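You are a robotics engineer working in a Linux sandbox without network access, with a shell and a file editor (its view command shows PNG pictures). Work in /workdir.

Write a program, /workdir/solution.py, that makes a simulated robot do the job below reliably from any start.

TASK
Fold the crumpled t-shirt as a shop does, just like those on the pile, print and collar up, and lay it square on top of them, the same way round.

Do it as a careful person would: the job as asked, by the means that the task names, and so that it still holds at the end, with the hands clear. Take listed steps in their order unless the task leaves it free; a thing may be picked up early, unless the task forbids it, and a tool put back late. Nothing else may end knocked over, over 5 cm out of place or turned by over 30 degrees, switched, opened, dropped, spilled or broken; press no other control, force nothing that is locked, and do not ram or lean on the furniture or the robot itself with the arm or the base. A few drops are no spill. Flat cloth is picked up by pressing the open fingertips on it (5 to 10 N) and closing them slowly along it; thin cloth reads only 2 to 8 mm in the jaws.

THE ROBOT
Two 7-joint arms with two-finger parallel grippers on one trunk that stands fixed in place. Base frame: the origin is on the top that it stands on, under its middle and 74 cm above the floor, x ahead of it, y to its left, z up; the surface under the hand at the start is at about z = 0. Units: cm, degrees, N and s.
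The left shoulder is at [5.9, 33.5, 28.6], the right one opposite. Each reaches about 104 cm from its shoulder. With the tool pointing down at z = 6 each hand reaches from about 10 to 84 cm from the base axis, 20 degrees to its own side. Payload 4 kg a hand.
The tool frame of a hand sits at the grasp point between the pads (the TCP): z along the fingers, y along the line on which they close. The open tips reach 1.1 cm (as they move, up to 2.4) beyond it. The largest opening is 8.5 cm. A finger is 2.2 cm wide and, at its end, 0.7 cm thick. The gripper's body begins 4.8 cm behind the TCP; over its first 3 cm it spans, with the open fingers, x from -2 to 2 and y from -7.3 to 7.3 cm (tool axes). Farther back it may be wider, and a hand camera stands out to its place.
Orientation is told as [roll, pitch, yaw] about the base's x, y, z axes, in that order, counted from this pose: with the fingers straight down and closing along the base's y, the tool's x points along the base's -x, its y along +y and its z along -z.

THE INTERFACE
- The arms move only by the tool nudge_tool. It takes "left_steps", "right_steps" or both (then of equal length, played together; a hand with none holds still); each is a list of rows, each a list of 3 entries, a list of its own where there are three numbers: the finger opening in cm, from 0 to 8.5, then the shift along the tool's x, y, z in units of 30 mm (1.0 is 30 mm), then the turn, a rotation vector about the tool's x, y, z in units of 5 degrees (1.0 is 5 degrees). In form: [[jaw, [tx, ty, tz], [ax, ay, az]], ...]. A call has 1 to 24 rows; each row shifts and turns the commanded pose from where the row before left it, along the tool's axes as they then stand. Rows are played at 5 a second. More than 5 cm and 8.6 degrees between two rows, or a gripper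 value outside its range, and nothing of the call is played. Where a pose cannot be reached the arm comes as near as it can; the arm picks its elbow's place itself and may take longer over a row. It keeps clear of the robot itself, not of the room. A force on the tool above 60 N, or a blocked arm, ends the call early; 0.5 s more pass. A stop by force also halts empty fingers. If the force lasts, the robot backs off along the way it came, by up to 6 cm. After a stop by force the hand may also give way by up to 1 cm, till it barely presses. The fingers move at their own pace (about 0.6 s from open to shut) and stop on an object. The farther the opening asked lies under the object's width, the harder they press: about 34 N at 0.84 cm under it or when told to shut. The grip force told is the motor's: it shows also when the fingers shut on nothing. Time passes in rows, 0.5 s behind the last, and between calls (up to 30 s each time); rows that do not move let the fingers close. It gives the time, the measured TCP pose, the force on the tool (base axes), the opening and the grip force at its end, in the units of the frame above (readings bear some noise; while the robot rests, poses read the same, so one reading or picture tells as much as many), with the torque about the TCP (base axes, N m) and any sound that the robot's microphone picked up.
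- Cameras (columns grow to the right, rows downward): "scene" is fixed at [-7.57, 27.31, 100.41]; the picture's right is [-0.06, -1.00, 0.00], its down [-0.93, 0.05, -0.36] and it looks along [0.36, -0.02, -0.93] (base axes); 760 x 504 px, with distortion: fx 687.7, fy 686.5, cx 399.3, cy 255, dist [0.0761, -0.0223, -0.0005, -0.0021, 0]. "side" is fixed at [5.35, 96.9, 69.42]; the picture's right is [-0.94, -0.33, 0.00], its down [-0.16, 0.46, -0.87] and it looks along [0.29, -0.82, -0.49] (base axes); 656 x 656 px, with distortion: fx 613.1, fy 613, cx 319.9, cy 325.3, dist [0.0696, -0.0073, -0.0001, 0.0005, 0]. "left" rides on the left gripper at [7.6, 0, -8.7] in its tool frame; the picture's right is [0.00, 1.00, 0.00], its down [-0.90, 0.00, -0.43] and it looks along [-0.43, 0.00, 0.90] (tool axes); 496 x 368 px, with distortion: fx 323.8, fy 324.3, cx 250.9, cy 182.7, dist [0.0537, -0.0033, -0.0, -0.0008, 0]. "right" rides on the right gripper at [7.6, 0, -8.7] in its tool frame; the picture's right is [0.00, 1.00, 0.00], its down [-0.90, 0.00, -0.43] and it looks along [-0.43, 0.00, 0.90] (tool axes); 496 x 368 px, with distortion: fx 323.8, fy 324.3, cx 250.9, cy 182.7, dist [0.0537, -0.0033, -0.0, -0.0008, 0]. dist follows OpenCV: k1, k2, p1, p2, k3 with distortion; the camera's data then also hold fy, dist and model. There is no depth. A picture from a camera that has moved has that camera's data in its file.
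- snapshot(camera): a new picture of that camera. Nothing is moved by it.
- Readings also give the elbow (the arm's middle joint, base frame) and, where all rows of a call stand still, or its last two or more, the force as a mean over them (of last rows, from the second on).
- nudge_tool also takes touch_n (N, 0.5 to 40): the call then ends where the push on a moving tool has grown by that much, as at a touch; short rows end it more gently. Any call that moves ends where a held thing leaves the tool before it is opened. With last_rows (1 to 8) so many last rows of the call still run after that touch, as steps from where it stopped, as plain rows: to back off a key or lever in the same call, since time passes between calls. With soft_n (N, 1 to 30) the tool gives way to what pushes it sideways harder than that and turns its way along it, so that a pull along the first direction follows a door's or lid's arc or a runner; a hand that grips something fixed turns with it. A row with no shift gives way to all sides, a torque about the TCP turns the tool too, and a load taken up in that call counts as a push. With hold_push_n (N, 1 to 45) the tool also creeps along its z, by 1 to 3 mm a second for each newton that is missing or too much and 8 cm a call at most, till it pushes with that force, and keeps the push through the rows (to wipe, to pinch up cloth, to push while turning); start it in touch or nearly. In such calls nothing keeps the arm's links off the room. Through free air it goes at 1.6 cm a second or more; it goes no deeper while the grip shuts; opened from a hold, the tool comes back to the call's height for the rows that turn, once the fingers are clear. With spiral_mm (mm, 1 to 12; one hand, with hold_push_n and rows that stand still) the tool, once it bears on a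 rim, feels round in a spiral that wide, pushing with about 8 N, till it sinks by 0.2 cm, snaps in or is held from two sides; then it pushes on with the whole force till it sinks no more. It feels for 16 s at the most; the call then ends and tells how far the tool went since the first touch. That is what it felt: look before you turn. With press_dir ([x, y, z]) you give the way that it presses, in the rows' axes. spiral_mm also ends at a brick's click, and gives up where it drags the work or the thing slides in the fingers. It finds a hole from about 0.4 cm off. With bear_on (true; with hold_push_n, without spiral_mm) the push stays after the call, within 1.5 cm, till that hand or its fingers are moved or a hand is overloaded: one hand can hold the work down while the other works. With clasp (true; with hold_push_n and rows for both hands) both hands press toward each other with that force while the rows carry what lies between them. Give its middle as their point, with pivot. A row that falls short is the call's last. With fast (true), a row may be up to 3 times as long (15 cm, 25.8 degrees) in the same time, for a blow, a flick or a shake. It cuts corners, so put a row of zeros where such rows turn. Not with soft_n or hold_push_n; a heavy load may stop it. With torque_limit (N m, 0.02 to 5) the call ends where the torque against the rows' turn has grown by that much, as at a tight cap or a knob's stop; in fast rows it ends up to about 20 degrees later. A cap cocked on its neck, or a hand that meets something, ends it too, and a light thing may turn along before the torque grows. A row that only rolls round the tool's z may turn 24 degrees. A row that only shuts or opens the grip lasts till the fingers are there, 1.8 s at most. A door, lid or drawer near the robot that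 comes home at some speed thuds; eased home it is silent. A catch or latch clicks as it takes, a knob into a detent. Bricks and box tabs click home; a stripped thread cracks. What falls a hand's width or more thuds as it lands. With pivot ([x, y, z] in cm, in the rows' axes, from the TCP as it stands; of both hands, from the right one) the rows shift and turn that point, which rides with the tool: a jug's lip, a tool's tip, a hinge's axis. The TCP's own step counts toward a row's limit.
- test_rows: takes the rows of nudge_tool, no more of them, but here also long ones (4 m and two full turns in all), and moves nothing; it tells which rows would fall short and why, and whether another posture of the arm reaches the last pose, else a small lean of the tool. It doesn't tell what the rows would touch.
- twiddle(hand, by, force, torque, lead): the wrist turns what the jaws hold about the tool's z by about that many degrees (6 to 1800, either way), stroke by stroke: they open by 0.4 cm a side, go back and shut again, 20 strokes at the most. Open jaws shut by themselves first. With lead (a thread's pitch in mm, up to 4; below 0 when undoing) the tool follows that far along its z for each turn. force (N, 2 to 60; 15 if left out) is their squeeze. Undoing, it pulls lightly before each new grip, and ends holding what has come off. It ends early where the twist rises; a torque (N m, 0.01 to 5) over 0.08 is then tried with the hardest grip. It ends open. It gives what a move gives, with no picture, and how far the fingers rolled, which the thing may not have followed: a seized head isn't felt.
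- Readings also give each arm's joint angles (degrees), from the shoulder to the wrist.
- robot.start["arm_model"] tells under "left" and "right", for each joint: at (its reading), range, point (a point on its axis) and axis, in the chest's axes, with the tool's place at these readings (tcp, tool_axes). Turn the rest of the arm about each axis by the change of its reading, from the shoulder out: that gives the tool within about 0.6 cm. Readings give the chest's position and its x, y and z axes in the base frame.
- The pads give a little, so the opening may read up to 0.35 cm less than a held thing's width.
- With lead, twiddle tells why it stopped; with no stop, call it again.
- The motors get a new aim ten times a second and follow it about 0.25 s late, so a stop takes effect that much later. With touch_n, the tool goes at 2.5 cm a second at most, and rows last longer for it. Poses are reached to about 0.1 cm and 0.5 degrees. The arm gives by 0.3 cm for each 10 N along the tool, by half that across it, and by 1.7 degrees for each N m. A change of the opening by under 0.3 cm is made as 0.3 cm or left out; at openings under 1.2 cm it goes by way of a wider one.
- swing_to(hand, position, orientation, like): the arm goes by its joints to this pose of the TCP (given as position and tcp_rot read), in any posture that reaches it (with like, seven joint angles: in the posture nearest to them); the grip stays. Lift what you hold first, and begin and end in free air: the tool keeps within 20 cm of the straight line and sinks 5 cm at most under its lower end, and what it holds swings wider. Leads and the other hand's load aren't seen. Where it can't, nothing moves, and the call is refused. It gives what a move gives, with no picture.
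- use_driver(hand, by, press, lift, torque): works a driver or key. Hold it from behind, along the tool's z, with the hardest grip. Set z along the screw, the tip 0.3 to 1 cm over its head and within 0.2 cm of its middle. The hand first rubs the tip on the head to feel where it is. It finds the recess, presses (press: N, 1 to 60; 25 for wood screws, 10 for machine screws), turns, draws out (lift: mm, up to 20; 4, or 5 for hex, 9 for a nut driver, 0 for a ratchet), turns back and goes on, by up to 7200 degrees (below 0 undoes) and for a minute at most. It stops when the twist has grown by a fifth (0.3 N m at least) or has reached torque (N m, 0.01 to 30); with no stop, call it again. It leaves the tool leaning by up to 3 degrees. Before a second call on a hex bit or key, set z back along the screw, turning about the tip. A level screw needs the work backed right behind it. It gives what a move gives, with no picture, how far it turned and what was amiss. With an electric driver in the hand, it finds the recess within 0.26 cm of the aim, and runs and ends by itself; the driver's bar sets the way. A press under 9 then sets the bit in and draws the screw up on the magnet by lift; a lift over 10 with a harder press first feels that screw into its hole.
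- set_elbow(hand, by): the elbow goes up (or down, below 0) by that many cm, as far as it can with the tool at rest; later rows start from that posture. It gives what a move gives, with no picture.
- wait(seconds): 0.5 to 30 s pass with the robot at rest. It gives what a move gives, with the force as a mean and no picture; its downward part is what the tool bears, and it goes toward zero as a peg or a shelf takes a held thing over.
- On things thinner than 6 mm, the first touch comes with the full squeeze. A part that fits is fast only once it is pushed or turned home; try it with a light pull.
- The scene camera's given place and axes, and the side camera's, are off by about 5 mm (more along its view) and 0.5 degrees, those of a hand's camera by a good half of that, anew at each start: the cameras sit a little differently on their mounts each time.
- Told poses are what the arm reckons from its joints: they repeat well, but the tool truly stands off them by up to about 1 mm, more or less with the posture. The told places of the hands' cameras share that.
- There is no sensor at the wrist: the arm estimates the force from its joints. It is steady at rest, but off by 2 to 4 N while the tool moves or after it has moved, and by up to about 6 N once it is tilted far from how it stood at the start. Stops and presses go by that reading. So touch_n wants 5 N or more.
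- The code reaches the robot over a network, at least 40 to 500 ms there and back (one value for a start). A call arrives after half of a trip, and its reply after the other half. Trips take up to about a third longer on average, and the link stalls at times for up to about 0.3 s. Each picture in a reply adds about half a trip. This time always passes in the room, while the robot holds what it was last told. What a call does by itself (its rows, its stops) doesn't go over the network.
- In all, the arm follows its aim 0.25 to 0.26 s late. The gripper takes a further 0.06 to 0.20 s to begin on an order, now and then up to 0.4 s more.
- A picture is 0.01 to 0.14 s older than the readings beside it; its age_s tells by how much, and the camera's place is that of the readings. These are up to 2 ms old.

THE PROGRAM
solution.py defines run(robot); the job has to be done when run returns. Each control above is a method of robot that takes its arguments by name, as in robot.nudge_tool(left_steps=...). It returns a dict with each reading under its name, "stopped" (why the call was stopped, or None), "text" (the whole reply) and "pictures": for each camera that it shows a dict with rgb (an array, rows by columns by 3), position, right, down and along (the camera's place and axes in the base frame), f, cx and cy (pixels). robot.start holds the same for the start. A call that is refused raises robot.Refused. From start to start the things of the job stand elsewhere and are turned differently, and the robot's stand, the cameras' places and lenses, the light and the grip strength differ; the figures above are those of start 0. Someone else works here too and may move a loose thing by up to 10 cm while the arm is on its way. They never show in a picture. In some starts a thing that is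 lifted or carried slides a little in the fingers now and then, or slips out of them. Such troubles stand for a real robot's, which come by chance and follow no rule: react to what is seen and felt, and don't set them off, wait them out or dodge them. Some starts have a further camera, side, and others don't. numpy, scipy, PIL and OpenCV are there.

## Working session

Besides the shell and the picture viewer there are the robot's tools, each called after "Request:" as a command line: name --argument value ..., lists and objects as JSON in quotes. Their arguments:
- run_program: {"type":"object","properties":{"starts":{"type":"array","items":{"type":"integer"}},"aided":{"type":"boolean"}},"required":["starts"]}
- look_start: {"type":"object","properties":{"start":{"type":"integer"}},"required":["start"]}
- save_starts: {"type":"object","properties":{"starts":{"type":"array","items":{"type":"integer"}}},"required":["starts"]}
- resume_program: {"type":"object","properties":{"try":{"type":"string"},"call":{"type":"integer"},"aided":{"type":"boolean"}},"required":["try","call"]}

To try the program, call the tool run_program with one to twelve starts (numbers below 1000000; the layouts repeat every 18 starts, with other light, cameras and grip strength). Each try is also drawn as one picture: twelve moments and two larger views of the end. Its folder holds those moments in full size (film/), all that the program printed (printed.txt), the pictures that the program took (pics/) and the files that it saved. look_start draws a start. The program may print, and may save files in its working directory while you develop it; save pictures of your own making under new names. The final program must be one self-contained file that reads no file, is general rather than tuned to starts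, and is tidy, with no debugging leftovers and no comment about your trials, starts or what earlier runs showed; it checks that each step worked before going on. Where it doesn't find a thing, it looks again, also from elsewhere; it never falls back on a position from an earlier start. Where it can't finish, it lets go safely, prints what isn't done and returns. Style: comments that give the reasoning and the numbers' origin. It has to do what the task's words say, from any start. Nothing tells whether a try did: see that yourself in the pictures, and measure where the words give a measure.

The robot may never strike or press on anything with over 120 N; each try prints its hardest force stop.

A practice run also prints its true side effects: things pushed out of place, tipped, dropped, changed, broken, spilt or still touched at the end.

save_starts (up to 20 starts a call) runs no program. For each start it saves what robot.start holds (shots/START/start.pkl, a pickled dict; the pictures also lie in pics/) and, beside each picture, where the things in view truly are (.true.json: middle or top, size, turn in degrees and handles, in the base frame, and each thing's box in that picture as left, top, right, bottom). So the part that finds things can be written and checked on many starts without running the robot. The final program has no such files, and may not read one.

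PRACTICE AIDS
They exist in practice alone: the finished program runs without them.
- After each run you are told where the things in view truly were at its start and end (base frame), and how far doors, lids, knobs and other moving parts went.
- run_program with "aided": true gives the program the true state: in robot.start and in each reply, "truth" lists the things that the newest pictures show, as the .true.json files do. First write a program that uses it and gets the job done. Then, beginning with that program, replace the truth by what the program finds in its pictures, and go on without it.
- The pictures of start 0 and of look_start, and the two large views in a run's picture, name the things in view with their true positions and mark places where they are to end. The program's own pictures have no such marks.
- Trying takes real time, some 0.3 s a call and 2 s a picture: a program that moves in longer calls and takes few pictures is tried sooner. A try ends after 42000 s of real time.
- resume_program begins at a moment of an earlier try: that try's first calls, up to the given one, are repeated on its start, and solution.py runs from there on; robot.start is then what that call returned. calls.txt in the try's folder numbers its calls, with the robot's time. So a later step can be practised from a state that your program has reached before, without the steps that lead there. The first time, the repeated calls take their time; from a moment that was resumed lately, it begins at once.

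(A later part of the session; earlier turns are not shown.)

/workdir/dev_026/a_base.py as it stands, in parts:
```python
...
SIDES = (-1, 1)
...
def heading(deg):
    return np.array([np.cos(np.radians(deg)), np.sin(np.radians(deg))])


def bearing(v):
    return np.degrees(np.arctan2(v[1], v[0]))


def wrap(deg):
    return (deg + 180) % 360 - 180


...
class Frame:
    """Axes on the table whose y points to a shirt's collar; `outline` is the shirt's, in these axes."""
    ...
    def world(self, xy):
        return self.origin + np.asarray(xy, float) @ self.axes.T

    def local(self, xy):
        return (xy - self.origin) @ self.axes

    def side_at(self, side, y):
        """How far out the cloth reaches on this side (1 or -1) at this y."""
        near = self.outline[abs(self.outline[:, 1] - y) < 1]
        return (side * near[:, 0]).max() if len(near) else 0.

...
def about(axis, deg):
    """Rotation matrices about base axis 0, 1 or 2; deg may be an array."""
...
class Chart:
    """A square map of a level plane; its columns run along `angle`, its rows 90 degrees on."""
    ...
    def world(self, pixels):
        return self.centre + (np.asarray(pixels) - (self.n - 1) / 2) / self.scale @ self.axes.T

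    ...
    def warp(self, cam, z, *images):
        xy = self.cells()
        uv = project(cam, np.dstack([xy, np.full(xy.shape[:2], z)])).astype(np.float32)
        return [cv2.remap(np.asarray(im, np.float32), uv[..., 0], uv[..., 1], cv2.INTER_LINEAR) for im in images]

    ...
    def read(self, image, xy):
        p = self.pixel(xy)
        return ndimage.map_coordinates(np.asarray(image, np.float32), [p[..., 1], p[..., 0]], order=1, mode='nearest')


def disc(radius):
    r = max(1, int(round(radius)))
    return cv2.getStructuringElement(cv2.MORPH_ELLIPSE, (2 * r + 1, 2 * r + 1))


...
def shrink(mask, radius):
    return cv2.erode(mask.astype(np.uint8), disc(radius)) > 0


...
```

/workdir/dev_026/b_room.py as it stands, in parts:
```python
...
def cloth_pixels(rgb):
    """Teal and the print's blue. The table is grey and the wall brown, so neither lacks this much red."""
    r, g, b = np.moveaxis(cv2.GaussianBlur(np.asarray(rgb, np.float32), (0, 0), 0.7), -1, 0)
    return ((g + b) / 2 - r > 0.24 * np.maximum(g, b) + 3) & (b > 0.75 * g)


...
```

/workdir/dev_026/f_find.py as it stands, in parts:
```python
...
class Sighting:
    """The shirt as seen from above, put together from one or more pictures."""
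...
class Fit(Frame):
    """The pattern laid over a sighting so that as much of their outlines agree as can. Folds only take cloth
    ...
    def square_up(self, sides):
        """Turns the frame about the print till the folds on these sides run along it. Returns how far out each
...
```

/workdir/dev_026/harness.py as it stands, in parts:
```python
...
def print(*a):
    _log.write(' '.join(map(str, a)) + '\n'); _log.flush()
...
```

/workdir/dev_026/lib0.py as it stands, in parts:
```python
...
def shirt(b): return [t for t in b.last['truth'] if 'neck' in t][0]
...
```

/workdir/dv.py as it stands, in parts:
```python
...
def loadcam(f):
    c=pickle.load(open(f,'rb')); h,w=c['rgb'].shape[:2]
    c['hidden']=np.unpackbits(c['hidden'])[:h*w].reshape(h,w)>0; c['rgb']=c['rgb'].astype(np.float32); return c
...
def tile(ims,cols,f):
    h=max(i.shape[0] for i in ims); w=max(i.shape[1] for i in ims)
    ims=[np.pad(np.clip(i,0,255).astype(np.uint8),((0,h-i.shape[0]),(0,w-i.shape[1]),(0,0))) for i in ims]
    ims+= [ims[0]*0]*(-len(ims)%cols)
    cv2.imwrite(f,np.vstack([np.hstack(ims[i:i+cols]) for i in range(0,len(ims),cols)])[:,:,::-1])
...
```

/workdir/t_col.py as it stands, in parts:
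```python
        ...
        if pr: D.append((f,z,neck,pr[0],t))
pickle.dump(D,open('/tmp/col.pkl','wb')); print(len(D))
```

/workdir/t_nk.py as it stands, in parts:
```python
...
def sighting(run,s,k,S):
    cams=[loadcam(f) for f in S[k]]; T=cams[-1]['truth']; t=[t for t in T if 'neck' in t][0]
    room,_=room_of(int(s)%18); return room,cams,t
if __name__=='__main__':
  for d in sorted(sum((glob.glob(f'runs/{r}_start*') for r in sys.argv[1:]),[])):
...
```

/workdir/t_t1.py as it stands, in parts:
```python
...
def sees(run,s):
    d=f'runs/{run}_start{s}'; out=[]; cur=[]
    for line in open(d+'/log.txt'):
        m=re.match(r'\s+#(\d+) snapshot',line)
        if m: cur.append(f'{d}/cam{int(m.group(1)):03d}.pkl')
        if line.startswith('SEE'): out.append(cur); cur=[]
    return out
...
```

View /workdir/view/a.png

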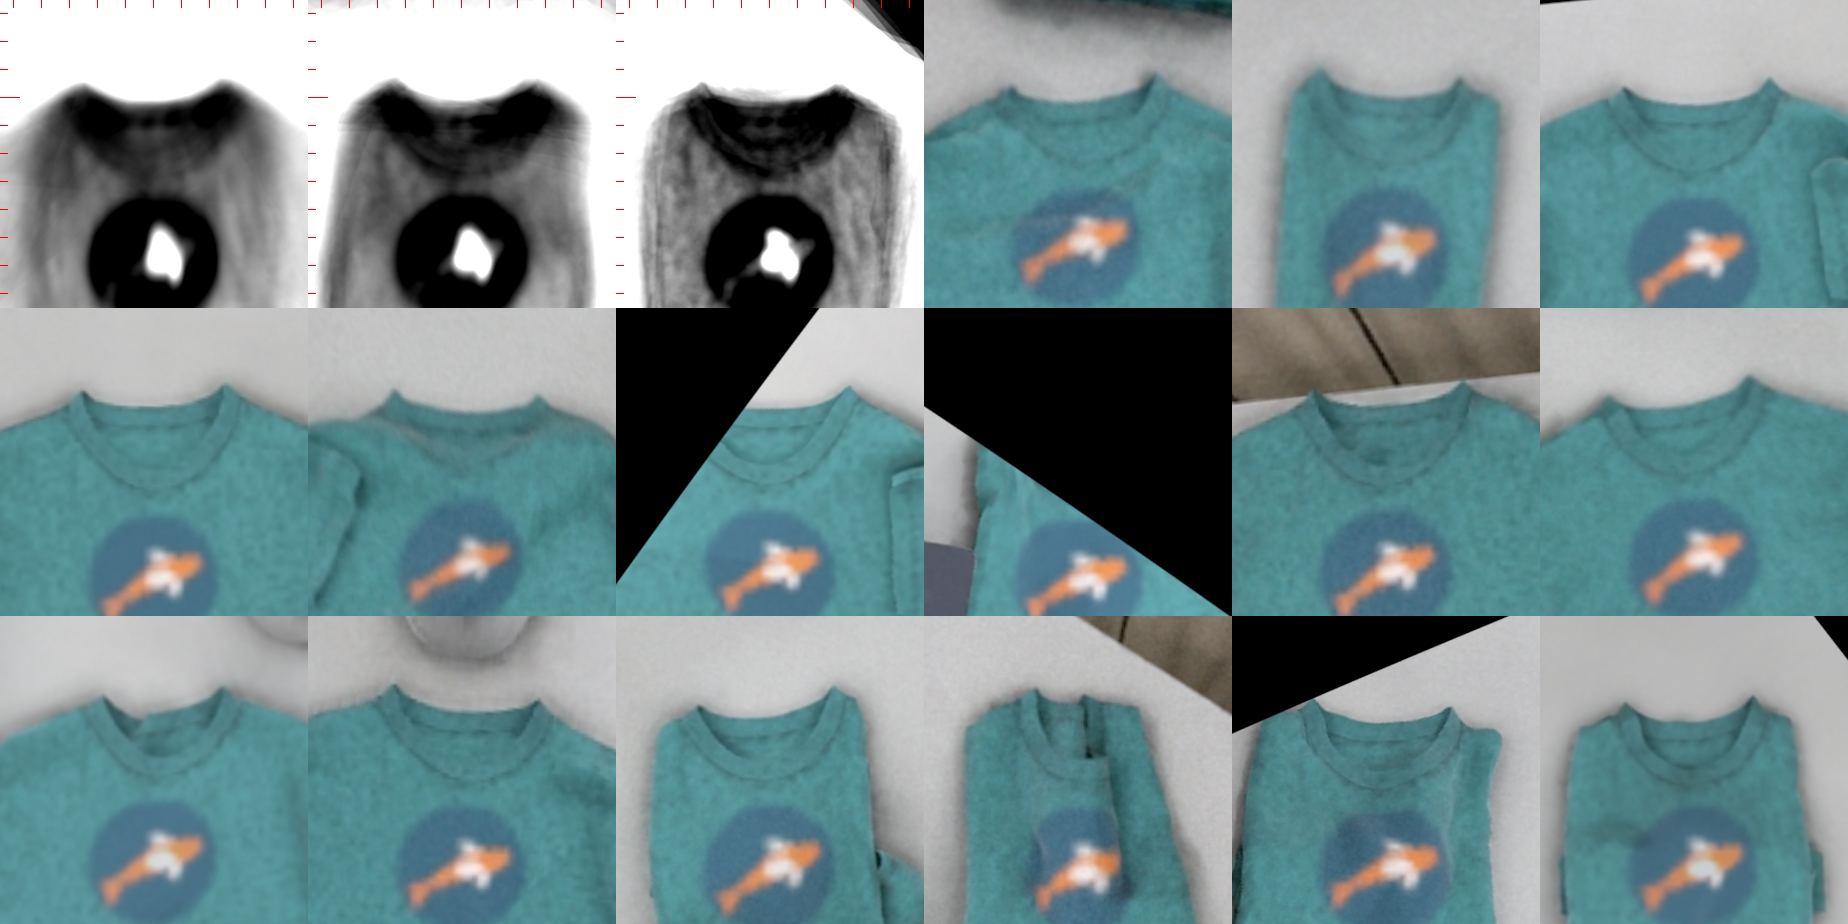

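```bash
cd /workdir && cat > t_col3.py <<'EOF'
from dv import *
D=pickle.load(open('/tmp/col.pkl','rb'))
t=np.radians(np.arange(-78,79,6.))
def arcs(a,b,y0): return np.c_[a*np.sin(t),y0-b*np.cos(t)]
ARCS=np.vstack([arcs(5.0,4.7,0.9),arcs(6.5,6.2,0.9)])
def read_collar(cam,print_,z,arcs=ARCS,ret=False):
    middle,collar,_=print_
    chart=Chart(middle+9*heading(collar),13,8,collar-90)
    green=chart.warp(cam,z,cam['rgb'][...,1])[0]; cloth=chart.warp(cam,z,cloth_pixels(cam['rgb']))[0]>.5
    green=cv2.GaussianBlur(green,(0,0),1.2)
    dark=np.clip((cv2.morphologyEx(green,cv2.MORPH_CLOSE,disc(4))-green)/np.maximum(green,1),0,.06)*shrink(cloth,2)
    poses=np.array(list(itertools.product(np.arange(-3,3.1,.25),np.arange(10,13.6,.25),range(-15,16,5))))
    F=Frame(middle,collar)
    pts=poses[:,None,:2]+arcs@np.swapaxes(about(2,poses[:,2])[:,:2,:2],1,2)
    s=chart.read(dark,F.world(pts)).mean(1); i=s.argmax()
    if ret: return chart,dark,poses[i]
    return F.world(poses[i,:2]),collar+poses[i,2],s[i],s[i]/np.median(s)
if __name__=='__main__':
    R=[];ims=[]
    for f,z,neck,pr,tr in D:
        c=loadcam(f); p,a,s,r=read_collar(c,pr,z); F=Frame(pr[0],bearing(neck-pr[0]))
        R.append([z,*(F.local(p)-F.local(neck)),wrap(a-F.collar),s*100,r,F.local(pr[0]+11.6*heading(pr[1]))[0]])
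        ch=Chart(p-3*heading(a),10,14,a-90); ims.append(ch.warp(c,z,c['rgb'])[0][::-1])
    R=np.array(R); pickle.dump(R,open('/tmp/colR.pkl','wb'))
    for z in (.8,2,8.2):
        m=R[:,0]==z; print(z,'median',np.median(R[m],0).round(2),'mad',(1.48*np.median(abs(R[m]-np.median(R[m],0)),0)).round(2),'std',R[m].std(0).round(2))
    print(np.percentile(R[:,5],[2,5,10,25,50,75]).round(2), np.percentile(R[:,4],[2,5,10,25,50,75]).round(2))
    g=np.mean(ims,0)[...,1]; m=np.dstack([(g-np.median(g))*6+170]*3).clip(0,255).astype(np.uint8).copy(); m2=m.copy()
    for x,y in ARCS: cv2.circle(m2,(int(139.5+14*x),int(139.5-14*(y+3))),1,(255,0,0),-1)
    o=np.argsort(R[:,5]); L=[]
    for i in list(o[:22:2])+list(np.argsort(-abs(R[:,1]))[:8]):
        im=(255*(ims[i].clip(0,255)/255)**.75).astype(np.uint8).copy(); cv2.putText(im,'%.1f %.1f r%.2f'%tuple(R[i,[1,2,5]]),(3,14),0,.45,(220,0,0),1); L.append(im)
    tile([m,m2]+L,7,'view/a.png')
EOF
time OMP_NUM_THREADS=1 python3 t_col3.py
```

```text
0.8 median [ 0.8  -0.06 -0.34  3.08  3.23   nan  0.06] mad [ 0.    0.84  1.04 10.43  0.36   nan  0.92] std [0.   1.04 1.05 9.93 0.56  nan 1.16]
2 median [ 2.    0.   -0.29  0.58  3.71  2.14  0.05] mad [0.   1.22 0.56 8.16 0.37 0.17 0.87] std [0.   0.93 0.68 8.55 0.6  2.43 0.95]
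8.2 median [ 8.2  -0.2  -0.11  2.81  3.68  1.99  0.01] mad [0.   0.85 0.88 6.38 0.24 0.13 0.64] std [0.   0.67 0.75 6.26 0.28 0.14 0.54]
[nan nan nan nan nan nan] [1.85 2.4  2.71 3.04 3.36 3.68]/workdir/t_col3.py:17: RuntimeWarning: invalid value encountered in scalar divide
  return F.world(poses[i,:2]),collar+poses[i,2],s[i],s[i]/np.median(s)
/workdir/t_col3.py:17: RuntimeWarning: divide by zero encountered in scalar divide
  return F.world(poses[i,:2]),collar+poses[i,2],s[i],s[i]/np.median(s)

real	0m8.445s
user	0m6.681s
sys	0m1.714s
```

View /workdir/view/a.png

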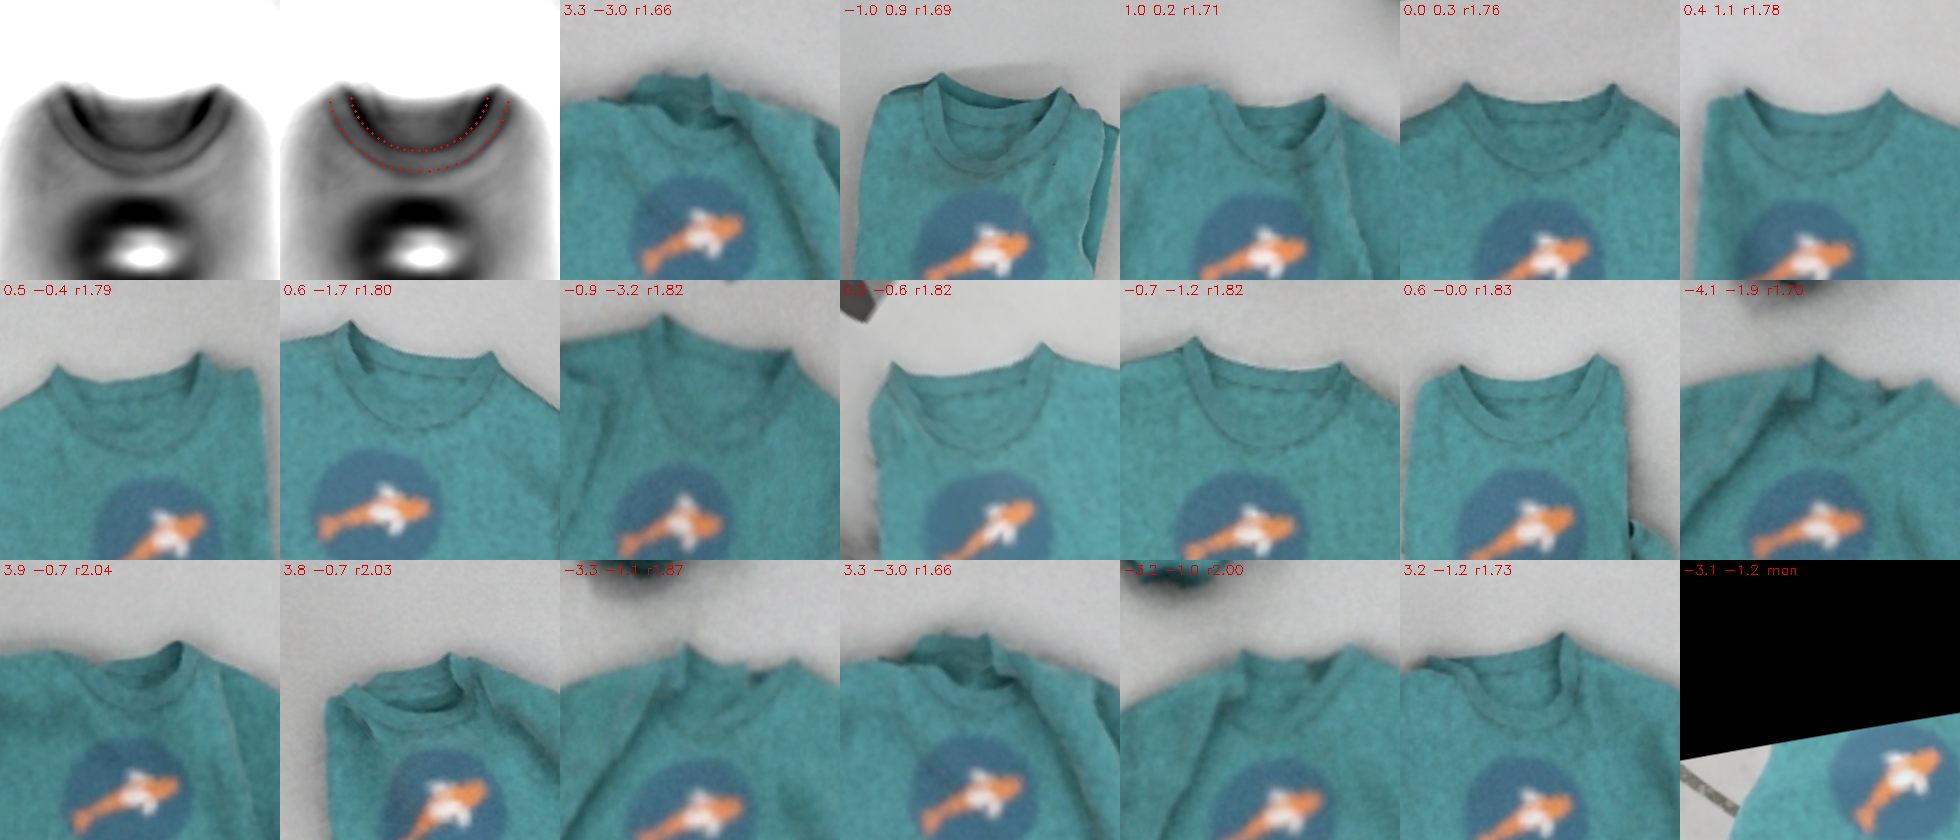

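```bash
cd /workdir && cat > t_col4.py <<'EOF'
from dv import *
D=pickle.load(open('/tmp/col.pkl','rb'))
def neck_of(outline):
    """outline in the print's frame"""
    u=np.arange(-6.5,6.6,.25); form=np.interp(abs(u),(0,2.5,4,5.2,7),(0,0,.45,1.4,.1))
    xs=np.arange(-10,10.1,.25); top=np.array([outline[abs(outline[:,0]-x)<.2,1].max(initial=0) for x in xs])
    A=np.c_[np.ones(len(u)),u]; best=[]
    for c in np.arange(-3,3.1,.1):
        y=np.interp(c+u,xs,top)-form; k=np.linalg.lstsq(A,y,rcond=None)[0]; best.append((np.sqrt(((A@k-y)**2).mean()),c,k[0],k[1]))
    return min(best)
R=[]
for f,z,neck,pr,tr in D:
    if z>5: continue
    c=loadcam(f); ch=Chart(pr[0],20,4); m=ch.warp(c,z,cloth_pixels(c['rgb']))[0]>.5
    m=ndimage.binary_fill_holes(m); L=ndimage.label(m)[0]; m=L==L[ch.n//2,ch.n//2]
    o=ch.world(max(cv2.findContours(m.astype(np.uint8),cv2.RETR_EXTERNAL,cv2.CHAIN_APPROX_NONE)[0],key=len)[:,0])
    F=Frame(pr[0],pr[1]); r,x,y,s=neck_of(F.local(o)); n=F.local(neck)
    R.append([z,r,x-n[0],y-n[1],y,np.degrees(s),n[0],x])
R=np.array(R)
for z in (.8,2):
  for lo,hi in ((0,.15),(.15,.2),(.2,.25),(.25,.3),(.3,.4),(.4,9)):
    m=(R[:,0]==z)&(R[:,1]>lo)&(R[:,1]<=hi); print(z,lo,m.sum(),'mean',R[m].mean(0).round(2)[2:],'std',R[m].std(0).round(2)[2:])
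EOF
time OMP_NUM_THREADS=1 python3 t_col4.py
```

```text
0.8 0 50 mean [-0.09 -0.29 11.27  1.61  0.19  0.1 ] std [0.37 0.38 0.62 2.11 0.91 0.75]
0.8 0.15 53 mean [-0.03 -0.39 11.02  1.88  0.13  0.1 ] std [0.38 0.34 0.62 3.33 0.92 0.83]
0.8 0.2 37 mean [ 0.06 -0.26 11.14  2.32 -0.21 -0.15] std [0.43 0.36 0.76 3.78 0.73 0.57]
0.8 0.25 17 mean [-0.11 -0.38 11.    1.94 -0.14 -0.26] std [0.49 0.29 0.79 3.34 1.05 0.84]
0.8 0.3 20 mean [-0.12 -0.31 10.89  1.91  0.02 -0.1 ] std [0.55 0.44 0.85 2.97 1.43 1.05]
0.8 0.4 42 mean [ 0.24 -2.    9.86  5.55 -0.06  0.18] std [ 2.49  2.89  3.18 25.45  1.65  2.09]
2 0 5 mean [-0.24 -0.38 11.31  1.7   0.3   0.06] std [0.19 0.97 1.25 1.88 0.65 0.62]
2 0.15 29 mean [ 0.09 -0.52 11.09  0.96 -0.18 -0.08] std [0.37 0.44 0.58 3.26 0.97 0.89]
2 0.2 15 mean [ 8.000e-02 -3.700e-01  1.108e+01  6.800e-01 -9.000e-02 -1.000e-02] std [0.53 0.59 0.65 2.95 0.92 0.83]
2 0.25 17 mean [-0.15 -0.56 11.22  1.95 -0.19 -0.34] std [0.46 0.58 0.74 4.64 1.13 1.19]
2 0.3 8 mean [-0.000e+00 -7.500e-01  1.055e+01 -3.000e-02  2.000e-02  1.000e-02] std [0.37 0.45 0.74 3.04 0.8  0.64]
2 0.4 14 mean [ 0.05 -2.04  9.24 -5.16 -0.19 -0.14] std [1.29 1.07 1.59 6.81 0.81 1.36]
real	0m2.144s
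user	0m2.044s
sys	0m0.088s
```

```bash
cd /workdir && cat > t_fl.py <<'EOF'
from t_nk import *
def neck_of(F):
    u=np.arange(-6.5,6.6,.25); form=np.interp(abs(u),(0,2.5,4,5.2,7),(0,0,.45,1.4,.1)); outline=F.outline
    xs=np.arange(-10,10.1,.25); top=np.array([outline[abs(outline[:,0]-x)<.2,1].max(initial=-20) for x in xs])
    A=np.c_[np.ones(len(u)),u]; best=[]
    for c in np.arange(-3,3.1,.1):
        y=np.interp(c+u,xs,top)-form; k=np.linalg.lstsq(A,y,rcond=None)[0]; best.append((np.sqrt(((A@k-y)**2).mean()),c,k[0],k[1]))
    return min(best)
def state(run,s,k,S):
    room,cams,t=sighting(run,s,k,S)
    sh=Sighting(room,cams[-2:],np.array(t['centre'][:2]),.8)
    return (Fit(sh),t) if sh.area and sh.print else (None,t)
for d in sorted(sum((glob.glob(f'runs/{r}_start*') for r in sys.argv[1:]),[])):
    run,s=re.findall(r'\d+',d); L=open(d+'/log.txt').read()
    S=sees(run,s); B=re.split(r'^SEE',L,flags=re.M)[1:]
    for k,b in enumerate(B[:-2]):
        if not('LAY fold' in b and 'folded []' in b and 'held True' in b): continue
        f,t=state(run,s,k,S); g,t2=state(run,s,k+1,S)
        if not f or not g: continue
        narrow=[q for q in SIDES if all(2<g.side_at(q,y)<12 for y in range(-6,-37,-3))]
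        if len(narrow)!=1: print(d[5:],k,'narrow',narrow); continue
        q=narrow[0]; c0=g.collar; folds=g.square_up(narrow)[q]; n0=neck_of(f); n1=neck_of(g)
        e=lambda F,q:np.mean([F.side_at(q,y) for y in (-32,-35,-38)])
        out='%s %2d side %2d | pre: neck %4.1f(%.2f) disc %4.1f own %4.1f far %4.1f | post: neck %4.1f(%.2f) fold from neck %4.1f, from print %4.1f, far edge %4.1f>%4.1f hem mat %4.1f skew fit %4.1f print %4.1f'%(d[5:],k,q,q*n0[1],n0[0],q*f.local(f.shirt.print[0])[0],e(f,q),e(f,-q),q*n1[1],n1[0],folds.mean()-q*n1[1],folds.mean(),g.side_at(-q,-21),e(g,-q),folds[-3:].mean()+e(g,-q)-15.8,q*wrap(g.collar-c0),q*wrap(g.collar-g.shirt.print[1]))
        if 'TUCK' in B[k+1]:
            h,_=state(run,s,k+2,S)
            if h:
                F=h.square_up([-1,1]); n=neck_of(h); out+=' | strip from neck %4.1f %4.1f (%.2f) print off %4.1f taper %4.1f'%(F[q].mean()-q*n[1],F[-q].mean()+q*n[1],n[0],(F[q]-F[-q]).mean()/2,(F[1]+F[-1])[-3:].mean()-(F[1]+F[-1])[:3].mean())
        print(out)
EOF
OMP_NUM_THREADS=1 python3 t_fl.py 026 > /tmp/a.txt 2>&1 & OMP_NUM_THREADS=1 python3 /workdir/t_fl.py 024 > /tmp/b.txt 2>&1; wait; cd /workdir; cat /tmp/a.txt /tmp/b.txt | cut -c5-; grep -A12 "^PACKET" runs/026_start36/log.txt runs/026_start40/log.txt | grep -E "option|OPEN|LAY" | cut -c1-200; grep -E "FORCED|FAULT|ON PILE|^SEE" runs/024_start23/log.txt | cut -c1-100 | tail -12
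```

```text
start36  3 side -1 | pre: neck -0.7(0.11) disc  0.2 own 12.9 far 11.2 | post: neck  1.4(0.22) fold from neck  7.5, from print  8.9, far edge 16.7>18.6 hem mat 11.9 skew fit  5.1 print -0.0 | strip from neck  8.5  8.3 (0.15) print off  1.2 taper  0.1
start36 11 side  1 | pre: neck  1.4(0.64) disc -0.2 own 15.5 far 13.0 | post: neck  0.4(0.53) fold from neck  7.3, from print  7.7, far edge 15.6>13.6 hem mat  5.6 skew fit  5.4 print  2.6
start36 18 side  1 | pre: neck  0.4(0.12) disc -0.1 own 15.6 far 12.0 | post: neck  0.3(0.15) fold from neck  7.9, from print  8.2, far edge 16.9>12.6 hem mat  4.9 skew fit -6.6 print -0.5
eback (most recent call last):
le "/workdir/t_fl.py", line 26, in <module>
h,_=state(run,s,k+2,S)
    ~~~~~^^^^^^^^^^^^^
le "/workdir/t_fl.py", line 10, in state
room,cams,t=sighting(run,s,k,S)
            ~~~~~~~~^^^^^^^^^^^
le "/workdir/t_nk.py", line 6, in sighting
cams=[loadcam(f) for f in S[k]]; T=cams[-1]['truth']; t=[t for t in T if 'neck' in t][0]
                                   ~~~~^^^^
xError: list index out of range
start18  3 side -1 | pre: neck -0.6(0.15) disc  0.5 own 15.0 far 10.9 | post: neck  0.1(0.16) fold from neck  7.5, from print  7.6, far edge 16.1>16.3 hem mat  8.1 skew fit  0.8 print  0.8 | strip from neck  8.3  8.5 (0.18) print off  0.0 taper  0.8
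start19  4 side  1 | pre: neck -0.4(0.30) disc  0.1 own 16.2 far 14.1 | post: neck -0.1(0.48) fold from neck  7.2, from print  7.1, far edge 15.9>14.5 hem mat  5.8 skew fit -3.2 print -0.8 | strip from neck  8.6  7.9 (0.33) print off -0.0 taper  0.4
start20  4 side -1 | pre: neck -0.9(0.12) disc  0.2 own 13.1 far 12.8 | post: neck  0.4(0.17) fold from neck  8.5, from print  8.9, far edge 16.2>16.3 hem mat  9.5 skew fit  1.7 print  4.1 | strip from neck  9.6  7.2 (0.20) print off  1.4 taper  0.4
start20  9 side -1 | pre: neck -0.1(0.13) disc -0.1 own 15.5 far 11.2 | post: neck -0.4(0.19) fold from neck  9.1, from print  8.7, far edge 14.7>12.7 hem mat  5.5 skew fit -6.8 print -7.6 | strip from neck  9.5  7.4 (0.29) print off  1.2 taper  1.3
start20 14 side  1 | pre: neck  0.1(0.53) disc  0.3 own 15.4 far 11.8 | post: neck  0.2(0.40) fold from neck  8.3, from print  8.5, far edge 14.7>14.5 hem mat  7.2 skew fit -2.4 print -1.6 | strip from neck  9.5  7.9 (0.27) print off  0.4 taper -0.8
start23  4 side  1 | pre: neck  0.3(0.13) disc -0.2 own 15.6 far 14.9 | post: neck  0.7(0.13) fold from neck  7.5, from print  8.2, far edge 15.6>15.1 hem mat  7.5 skew fit -0.5 print  0.5 | strip from neck  8.4  8.4 (0.20) print off  0.3 taper -1.1
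start23 15 side  1 | pre: neck -0.6(0.41) disc  0.3 own 15.9 far  9.4 | post: neck  0.1(0.30) fold from neck  9.6, from print  9.7, far edge  9.7> 9.4 hem mat  3.4 skew fit -4.1 print -4.8
start25  4 side -1 | pre: neck  0.1(0.25) disc -0.2 own 16.7 far 13.2 | post: neck  0.3(0.12) fold from neck  6.5, from print  6.8, far edge 15.4>13.9 hem mat  5.6 skew fit  1.8 print  1.3
start25  5 side  1 | pre: neck  0.1(0.12) disc -0.1 own 13.1 far  8.5 | post: neck  0.8(0.11) fold from neck  8.5, from print  9.3, far edge 16.0>14.9 hem mat  8.4 skew fit -1.3 print -0.3 | strip from neck 10.2  7.9 (0.17) print off  1.3 taper  0.2
start26  9 side  1 | pre: neck -0.7(0.35) disc  0.2 own 14.9 far 16.3 | post: neck  0.8(0.20) fold from neck  8.2, from print  9.0, far edge 16.0>16.1 hem mat  9.3 skew fit  0.7 print -0.3 | strip from neck  9.6  8.0 (0.20) print off  0.7 taper -0.7
start30  7 side -1 | pre: neck  2.1(0.38) disc  0.0 own 16.1 far 13.6 | post: neck  0.9(0.21) fold from neck  8.0, from print  8.9, far edge 13.2>13.5 hem mat  6.4 skew fit -5.7 print -2.9 | strip from neck  9.0  8.7 (0.21) print off  1.0 taper  0.4
start30 16 side -1 | pre: neck -0.4(0.15) disc  0.1 own 14.6 far 15.7 | post: neck  0.6(0.10) fold from neck  7.3, from print  7.9, far edge 15.7>15.6 hem mat  7.9 skew fit -0.2 print  0.1 | strip from neck  8.1  8.2 (0.18) print off  0.2 taper -0.0
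start31  3 side  1 | pre: neck -0.2(0.25) disc  0.0 own 16.2 far 12.6 | post: neck  0.9(0.08) fold from neck  6.2, from print  7.1, far edge 15.0>13.6 hem mat  5.2 skew fit  2.0 print  3.9 | strip from neck  7.3  9.3 (0.18) print off -1.1 taper  1.2
start32 11 side -1 | pre: neck  0.2(0.26) disc -0.4 own 12.4 far 16.5 | post: neck -3.0(1.45) fold from neck 11.5, from print  8.5, far edge 10.6>16.2 hem mat  9.1 skew fit  2.1 print  4.0
start35  5 side -1 | pre: neck  0.8(0.13) disc -0.1 own 14.7 far 15.8 | post: neck  0.9(0.20) fold from neck  6.9, from print  7.8, far edge 15.8>16.0 hem mat  8.0 skew fit  1.6 print  2.1 | strip from neck  7.1  9.3 (0.19) print off -0.2 taper -0.3
runs/026_start36/log.txt-OPEN agreement 0.21 up True sides [] neck True hem False
runs/026_start36/log.txt-  option shoulders 0.8 None
runs/026_start36/log.txt-  option tip 0 0.3475412560350435
runs/026_start36/log.txt-LAY tip cost 0.3 [45. 42.] 45 flip False ['left'] strain 0.1 slack 1.3
runs/026_start40/log.txt-OPEN agreement 0.17 up True sides [] neck True hem False
runs/026_start40/log.txt-  option shoulders 0.8 None
runs/026_start40/log.txt-  option tip 0 4.586034936405881
runs/026_start40/log.txt-LAY tip cost 4.6 [ 48. -33.] 330 flip False ['right'] strain 2.0 slack 0.7
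SEE 8 area 331 blue 32 [0.24, [[44.9, -43.4, 0.1], [46.3, -45.5, 0.1], [49.0, -38.5, 0.1], [51.6, -4
SEE 9 area 578 blue 15 [0.4, [[35.2, 0.4, 0.2], [46.8, -13.2, 0.2], [42.2, 3.2, 0.1], [43.7, 17.6, 1
SEE 10 area 780 blue 14 [0.55, [[28.6, 18.5, 0.2], [51.5, 6.2, 0.2], [32.8, 31.1, 0.3], [34.2, 50.4,
SEE 11 area 1246 blue 0 [0.84, [[51.6, 20.9, 0.4], [28.4, 21.2, 0.2], [17.5, 47.3, 0.2], [47.8, 55.7
SEE 12 area 1187 blue 20 [0.8, [[33.8, 18.8, 0.2], [55.5, 19.9, 1.4], [47.6, 54.1, 0.6], [21.7, 46.6
SEE 13 area 1119 blue 33 [0.75, [[21.8, -8.8, 0.4], [41.8, -14.4, 0.7], [45.9, 19.3, 0.9], [27.9, 19
SEE 14 area 821 blue 27 [0.56, [[36.7, -11.1, 0.2], [53.3, -7.8, 0.2], [36.0, 19.5, 0.1], [24.6, 19.
SEE 15 area 1005 blue 34 [0.68, [[53.2, 24.8, 0.2], [39.3, 38.0, 0.9], [18.4, 23.9, 0.1], [32.2, 5.6
SEE 16 area 795 blue 37 [0.54, [[53.8, 19.1, 0.2], [48.4, 26.8, 0.2], [20.5, 11.6, 0.1], [27.4, 3.3,
SEE 17 area 782 blue 37 [0.54, [[54.2, 20.7, 0.2], [48.8, 27.2, 0.2], [19.5, 11.2, 0.1], [27.2, 3.5,
SEE 18 area 781 blue 38 [0.53, [[53.5, 11.3, 0.2], [49.3, 15.3, 0.2], [18.2, 1.4, 0.2], [26.3, -6.1,
SEE end [{'name': 'teal t-shirt', 'centre': [30.3, 9.2, 0.8], 'corners': [[49.7, 23.2, 1.2], [9.0, 1
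```

```bash
cd /workdir && sed -i 's/^    room,cams,t=sighting(run,s,k,S)$/    if k>=len(S) or not S[k]: return None,None\n    room,cams,t=sighting(run,s,k,S)/' t_fl.py && OMP_NUM_THREADS=1 python3 t_fl.py 026 2>&1 | cut -c5-; grep -E "FORCED|FAULT|ON PILE|^SEE|TROUBLE|^LAY" runs/024_start23/log.txt | cut -c1-100 | head -24
```

```text
start36  3 side -1 | pre: neck -0.7(0.11) disc  0.2 own 12.9 far 11.2 | post: neck  1.4(0.22) fold from neck  7.5, from print  8.9, far edge 16.7>18.6 hem mat 11.9 skew fit  5.1 print -0.0 | strip from neck  8.5  8.3 (0.15) print off  1.2 taper  0.1
start36 11 side  1 | pre: neck  1.4(0.64) disc -0.2 own 15.5 far 13.0 | post: neck  0.4(0.53) fold from neck  7.3, from print  7.7, far edge 15.6>13.6 hem mat  5.6 skew fit  5.4 print  2.6
start36 18 side  1 | pre: neck  0.4(0.12) disc -0.1 own 15.6 far 12.0 | post: neck  0.3(0.15) fold from neck  7.9, from print  8.2, far edge 16.9>12.6 hem mat  4.9 skew fit -6.6 print -0.5
start36 22 side  1 | pre: neck  0.7(0.14) disc -0.1 own 15.1 far 15.7 | post: neck  0.2(0.19) fold from neck  7.6, from print  7.8, far edge 15.9>16.0 hem mat  7.9 skew fit  0.3 print  0.9
start37  4 side -1 | pre: neck  0.2(0.14) disc  0.0 own 13.9 far 16.2 | post: neck  1.6(0.24) fold from neck  6.8, from print  8.4, far edge 15.6>16.8 hem mat  9.6 skew fit  2.9 print  3.8 | strip from neck  7.8  9.0 (0.30) print off  1.1 taper  0.6
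start40  4 side -1 | pre: neck -0.3(0.15) disc -0.2 own 13.9 far 15.9 | post: neck  1.2(0.17) fold from neck  7.8, from print  9.0, far edge 15.9>17.2 hem mat 10.3 skew fit  3.4 print  4.0 | strip from neck  9.6  7.6 (0.25) print off  1.6 taper -0.4
start40 12 side  1 | pre: neck -1.4(0.18) disc  0.5 own 15.7 far  9.7 | post: neck -0.6(0.15) fold from neck  8.9, from print  8.3, far edge 15.8>14.2 hem mat  6.7 skew fit -2.5 print -1.8 | strip from neck  9.6  7.0 (0.25) print off  0.4 taper  1.0
start41  4 side  1 | pre: neck  0.6(0.16) disc -0.1 own 16.1 far 14.3 | post: neck  0.9(0.20) fold from neck  6.7, from print  7.6, far edge 15.7>15.5 hem mat  7.5 skew fit  0.1 print  1.7 | strip from neck  8.5  8.3 (0.17) print off -0.0 taper  0.1
start43  4 side -1 | pre: neck  0.4(0.13) disc  0.0 own 12.9 far 16.2 | post: neck  1.6(0.16) fold from neck  7.0, from print  8.6, far edge 15.8>17.1 hem mat 10.2 skew fit  3.4 print  5.5 | strip from neck  9.0  7.5 (0.24) print off  1.1 taper  0.9
start44  7 side  1 | pre: neck  0.2(0.16) disc -0.1 own 16.2 far 13.2 | post: neck -0.1(0.13) fold from neck  7.4, from print  7.3, far edge 15.4>15.2 hem mat  6.7 skew fit -2.1 print -1.2 | strip from neck  8.0  7.7 (0.27) print off  0.3 taper  0.0
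start46  5 side -1 | pre: neck -0.2(0.15) disc  0.4 own 15.4 far 12.6 | post: neck -0.1(0.28) fold from neck  6.9, from print  6.8, far edge 15.8>15.0 hem mat  6.1 skew fit -1.3 print  1.2 | strip from neck  7.7  8.7 (0.35) print off -0.4 taper  1.1
start49  6 side -1 | pre: neck  0.2(0.35) disc  0.1 own 16.1 far 14.4 | post: neck -0.4(0.28) fold from neck  8.6, from print  8.2, far edge 14.4>14.0 hem mat  6.4 skew fit -4.5 print -1.5 | strip from neck  8.7  8.0 (0.37) print off  0.4 taper  1.3
start50  3 side  1 | pre: neck  1.2(0.11) disc  0.0 own 16.4 far 13.0 | post: neck  0.7(0.30) fold from neck  7.3, from print  8.0, far edge 15.0>13.2 hem mat  5.4 skew fit -5.2 print  0.8 | strip from neck  9.0  8.7 (0.17) print off  0.4 taper  1.0
start51 22 side  1 | pre: neck  0.8(0.21) disc -0.0 own 15.5 far 15.6 | post: neck  0.6(0.39) fold from neck  6.4, from print  7.0, far edge 15.1>16.0 hem mat  7.3 skew fit -0.9 print -0.6
start52  6 side  1 | pre: neck -0.4(0.15) disc  0.1 own 15.9 far 15.2 | post: neck -0.9(0.22) fold from neck  9.1, from print  8.2, far edge 15.5>14.9 hem mat  7.1 skew fit -2.7 print -2.0 | strip from neck  9.3  7.2 (0.28) print off  0.8 taper  0.7
start53  4 side  1 | pre: neck  0.1(0.57) disc -0.0 own 16.5 far 14.3 | post: neck -0.6(0.15) fold from neck  7.8, from print  7.2, far edge 15.6>15.0 hem mat  6.6 skew fit -3.1 print -2.7 | strip from neck  8.9  7.1 (0.23) print off -0.2 taper  0.4
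LAYOUT 5
SEE 0 area 336 blue 0 [0.24, [[24.3, 15.9, 0.1], [21.1, 21.7, 0.1], [19.0, 25.4, 0.5], [29.0, 9.0, 0
LAY tip cost 0.2 [48. 18.] 285 flip False ['left'] strain 0.0 slack 1.2
SEE 1 area 658 blue 0 [0.46, [[39.1, 38.2, 0.2], [31.8, 56.8, 0.3], [39.9, 58.2, 1.3], [47.8, 17.1, 
LAY pair cost 0.3 [51. 30.] 0 flip True ['right', 'left'] strain 0.1 slack 1.3
SEE 2 area 884 blue 18 [0.61, [[33.6, 30.1, 0.9], [51.8, 52.5, 0.2], [24.2, 40.4, 0.1], [51.8, 7.0, 
LAY shoulders cost 2.8 [36. 30.] 90 flip False ['right', 'left'] strain 3.2 slack 0.9
SEE 3 area 1225 blue 35 [0.82, [[22.4, -5.0, 0.9], [52.8, -5.6, 0.5], [56.5, 22.7, 0.6], [20.4, 22.7
LAY hem cost 1.9 [36. -3.] 270 flip False ['right', 'left'] strain 1.4 slack 0.6
SEE 4 area 1352 blue 39 [0.91, [[22.2, -5.5, 0.2], [51.7, -3.8, 0.1], [54.1, 28.4, 0.1], [20.7, 25.0
LAY fold cost 1.8 [45. 36.] 15 flip False ['left', 'right'] strain 1.0 slack 1.8
SEE 5 area 1059 blue 39 [0.72, [[29.4, 9.9, 0.2], [45.5, 14.6, 0.2], [29.5, 43.7, 0.1], [12.8, 40.4,
SEE 6 area 704 blue 39 [0.49, [[40.7, 12.9, 0.2], [44.2, 14.1, 0.2], [28.9, 43.5, 0.1], [35.3, 46.5,
SEE 7 area 387 blue 44 [0.28, [[35.1, 32.7, 0.1], [38.9, 34.0, 0.1], [31.8, 37.4, 0.2], [38.3, 40.3,
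SEE 8 area 331 blue 32 [0.24, [[44.9, -43.4, 0.1], [46.3, -45.5, 0.1], [49.0, -38.5, 0.1], [51.6, -4
LAY tip cost 1.1 [42. 27.] 90 flip False ['right'] strain 0.2 slack 1.1
SEE 9 area 578 blue 15 [0.4, [[35.2, 0.4, 0.2], [46.8, -13.2, 0.2], [42.2, 3.2, 0.1], [43.7, 17.6, 1
LAY pair cost 0.0 [51. 30.] 0 flip False ['left', 'right'] strain 0.0 slack 2.6
SEE 10 area 780 blue 14 [0.55, [[28.6, 18.5, 0.2], [51.5, 6.2, 0.2], [32.8, 31.1, 0.3], [34.2, 50.4,
LAY side cost 1.1 [54. 39.] 0 flip True ['left', 'right'] strain 0.7 slack 2.2
SEE 11 area 1246 blue 0 [0.84, [[51.6, 20.9, 0.4], [28.4, 21.2, 0.2], [17.5, 47.3, 0.2], [47.8, 55.7
LAY side cost 1.5 [54. 39.] 0 flip True ['left', 'right'] strain 0.8 slack 1.4
SEE 12 area 1187 blue 20 [0.8, [[33.8, 18.8, 0.2], [55.5, 19.9, 1.4], [47.6, 54.1, 0.6], [21.7, 46.6
LAY hem cost 3.6 [33. -9.] 255 flip False ['left', 'right'] strain 2.1 slack 1.0
```

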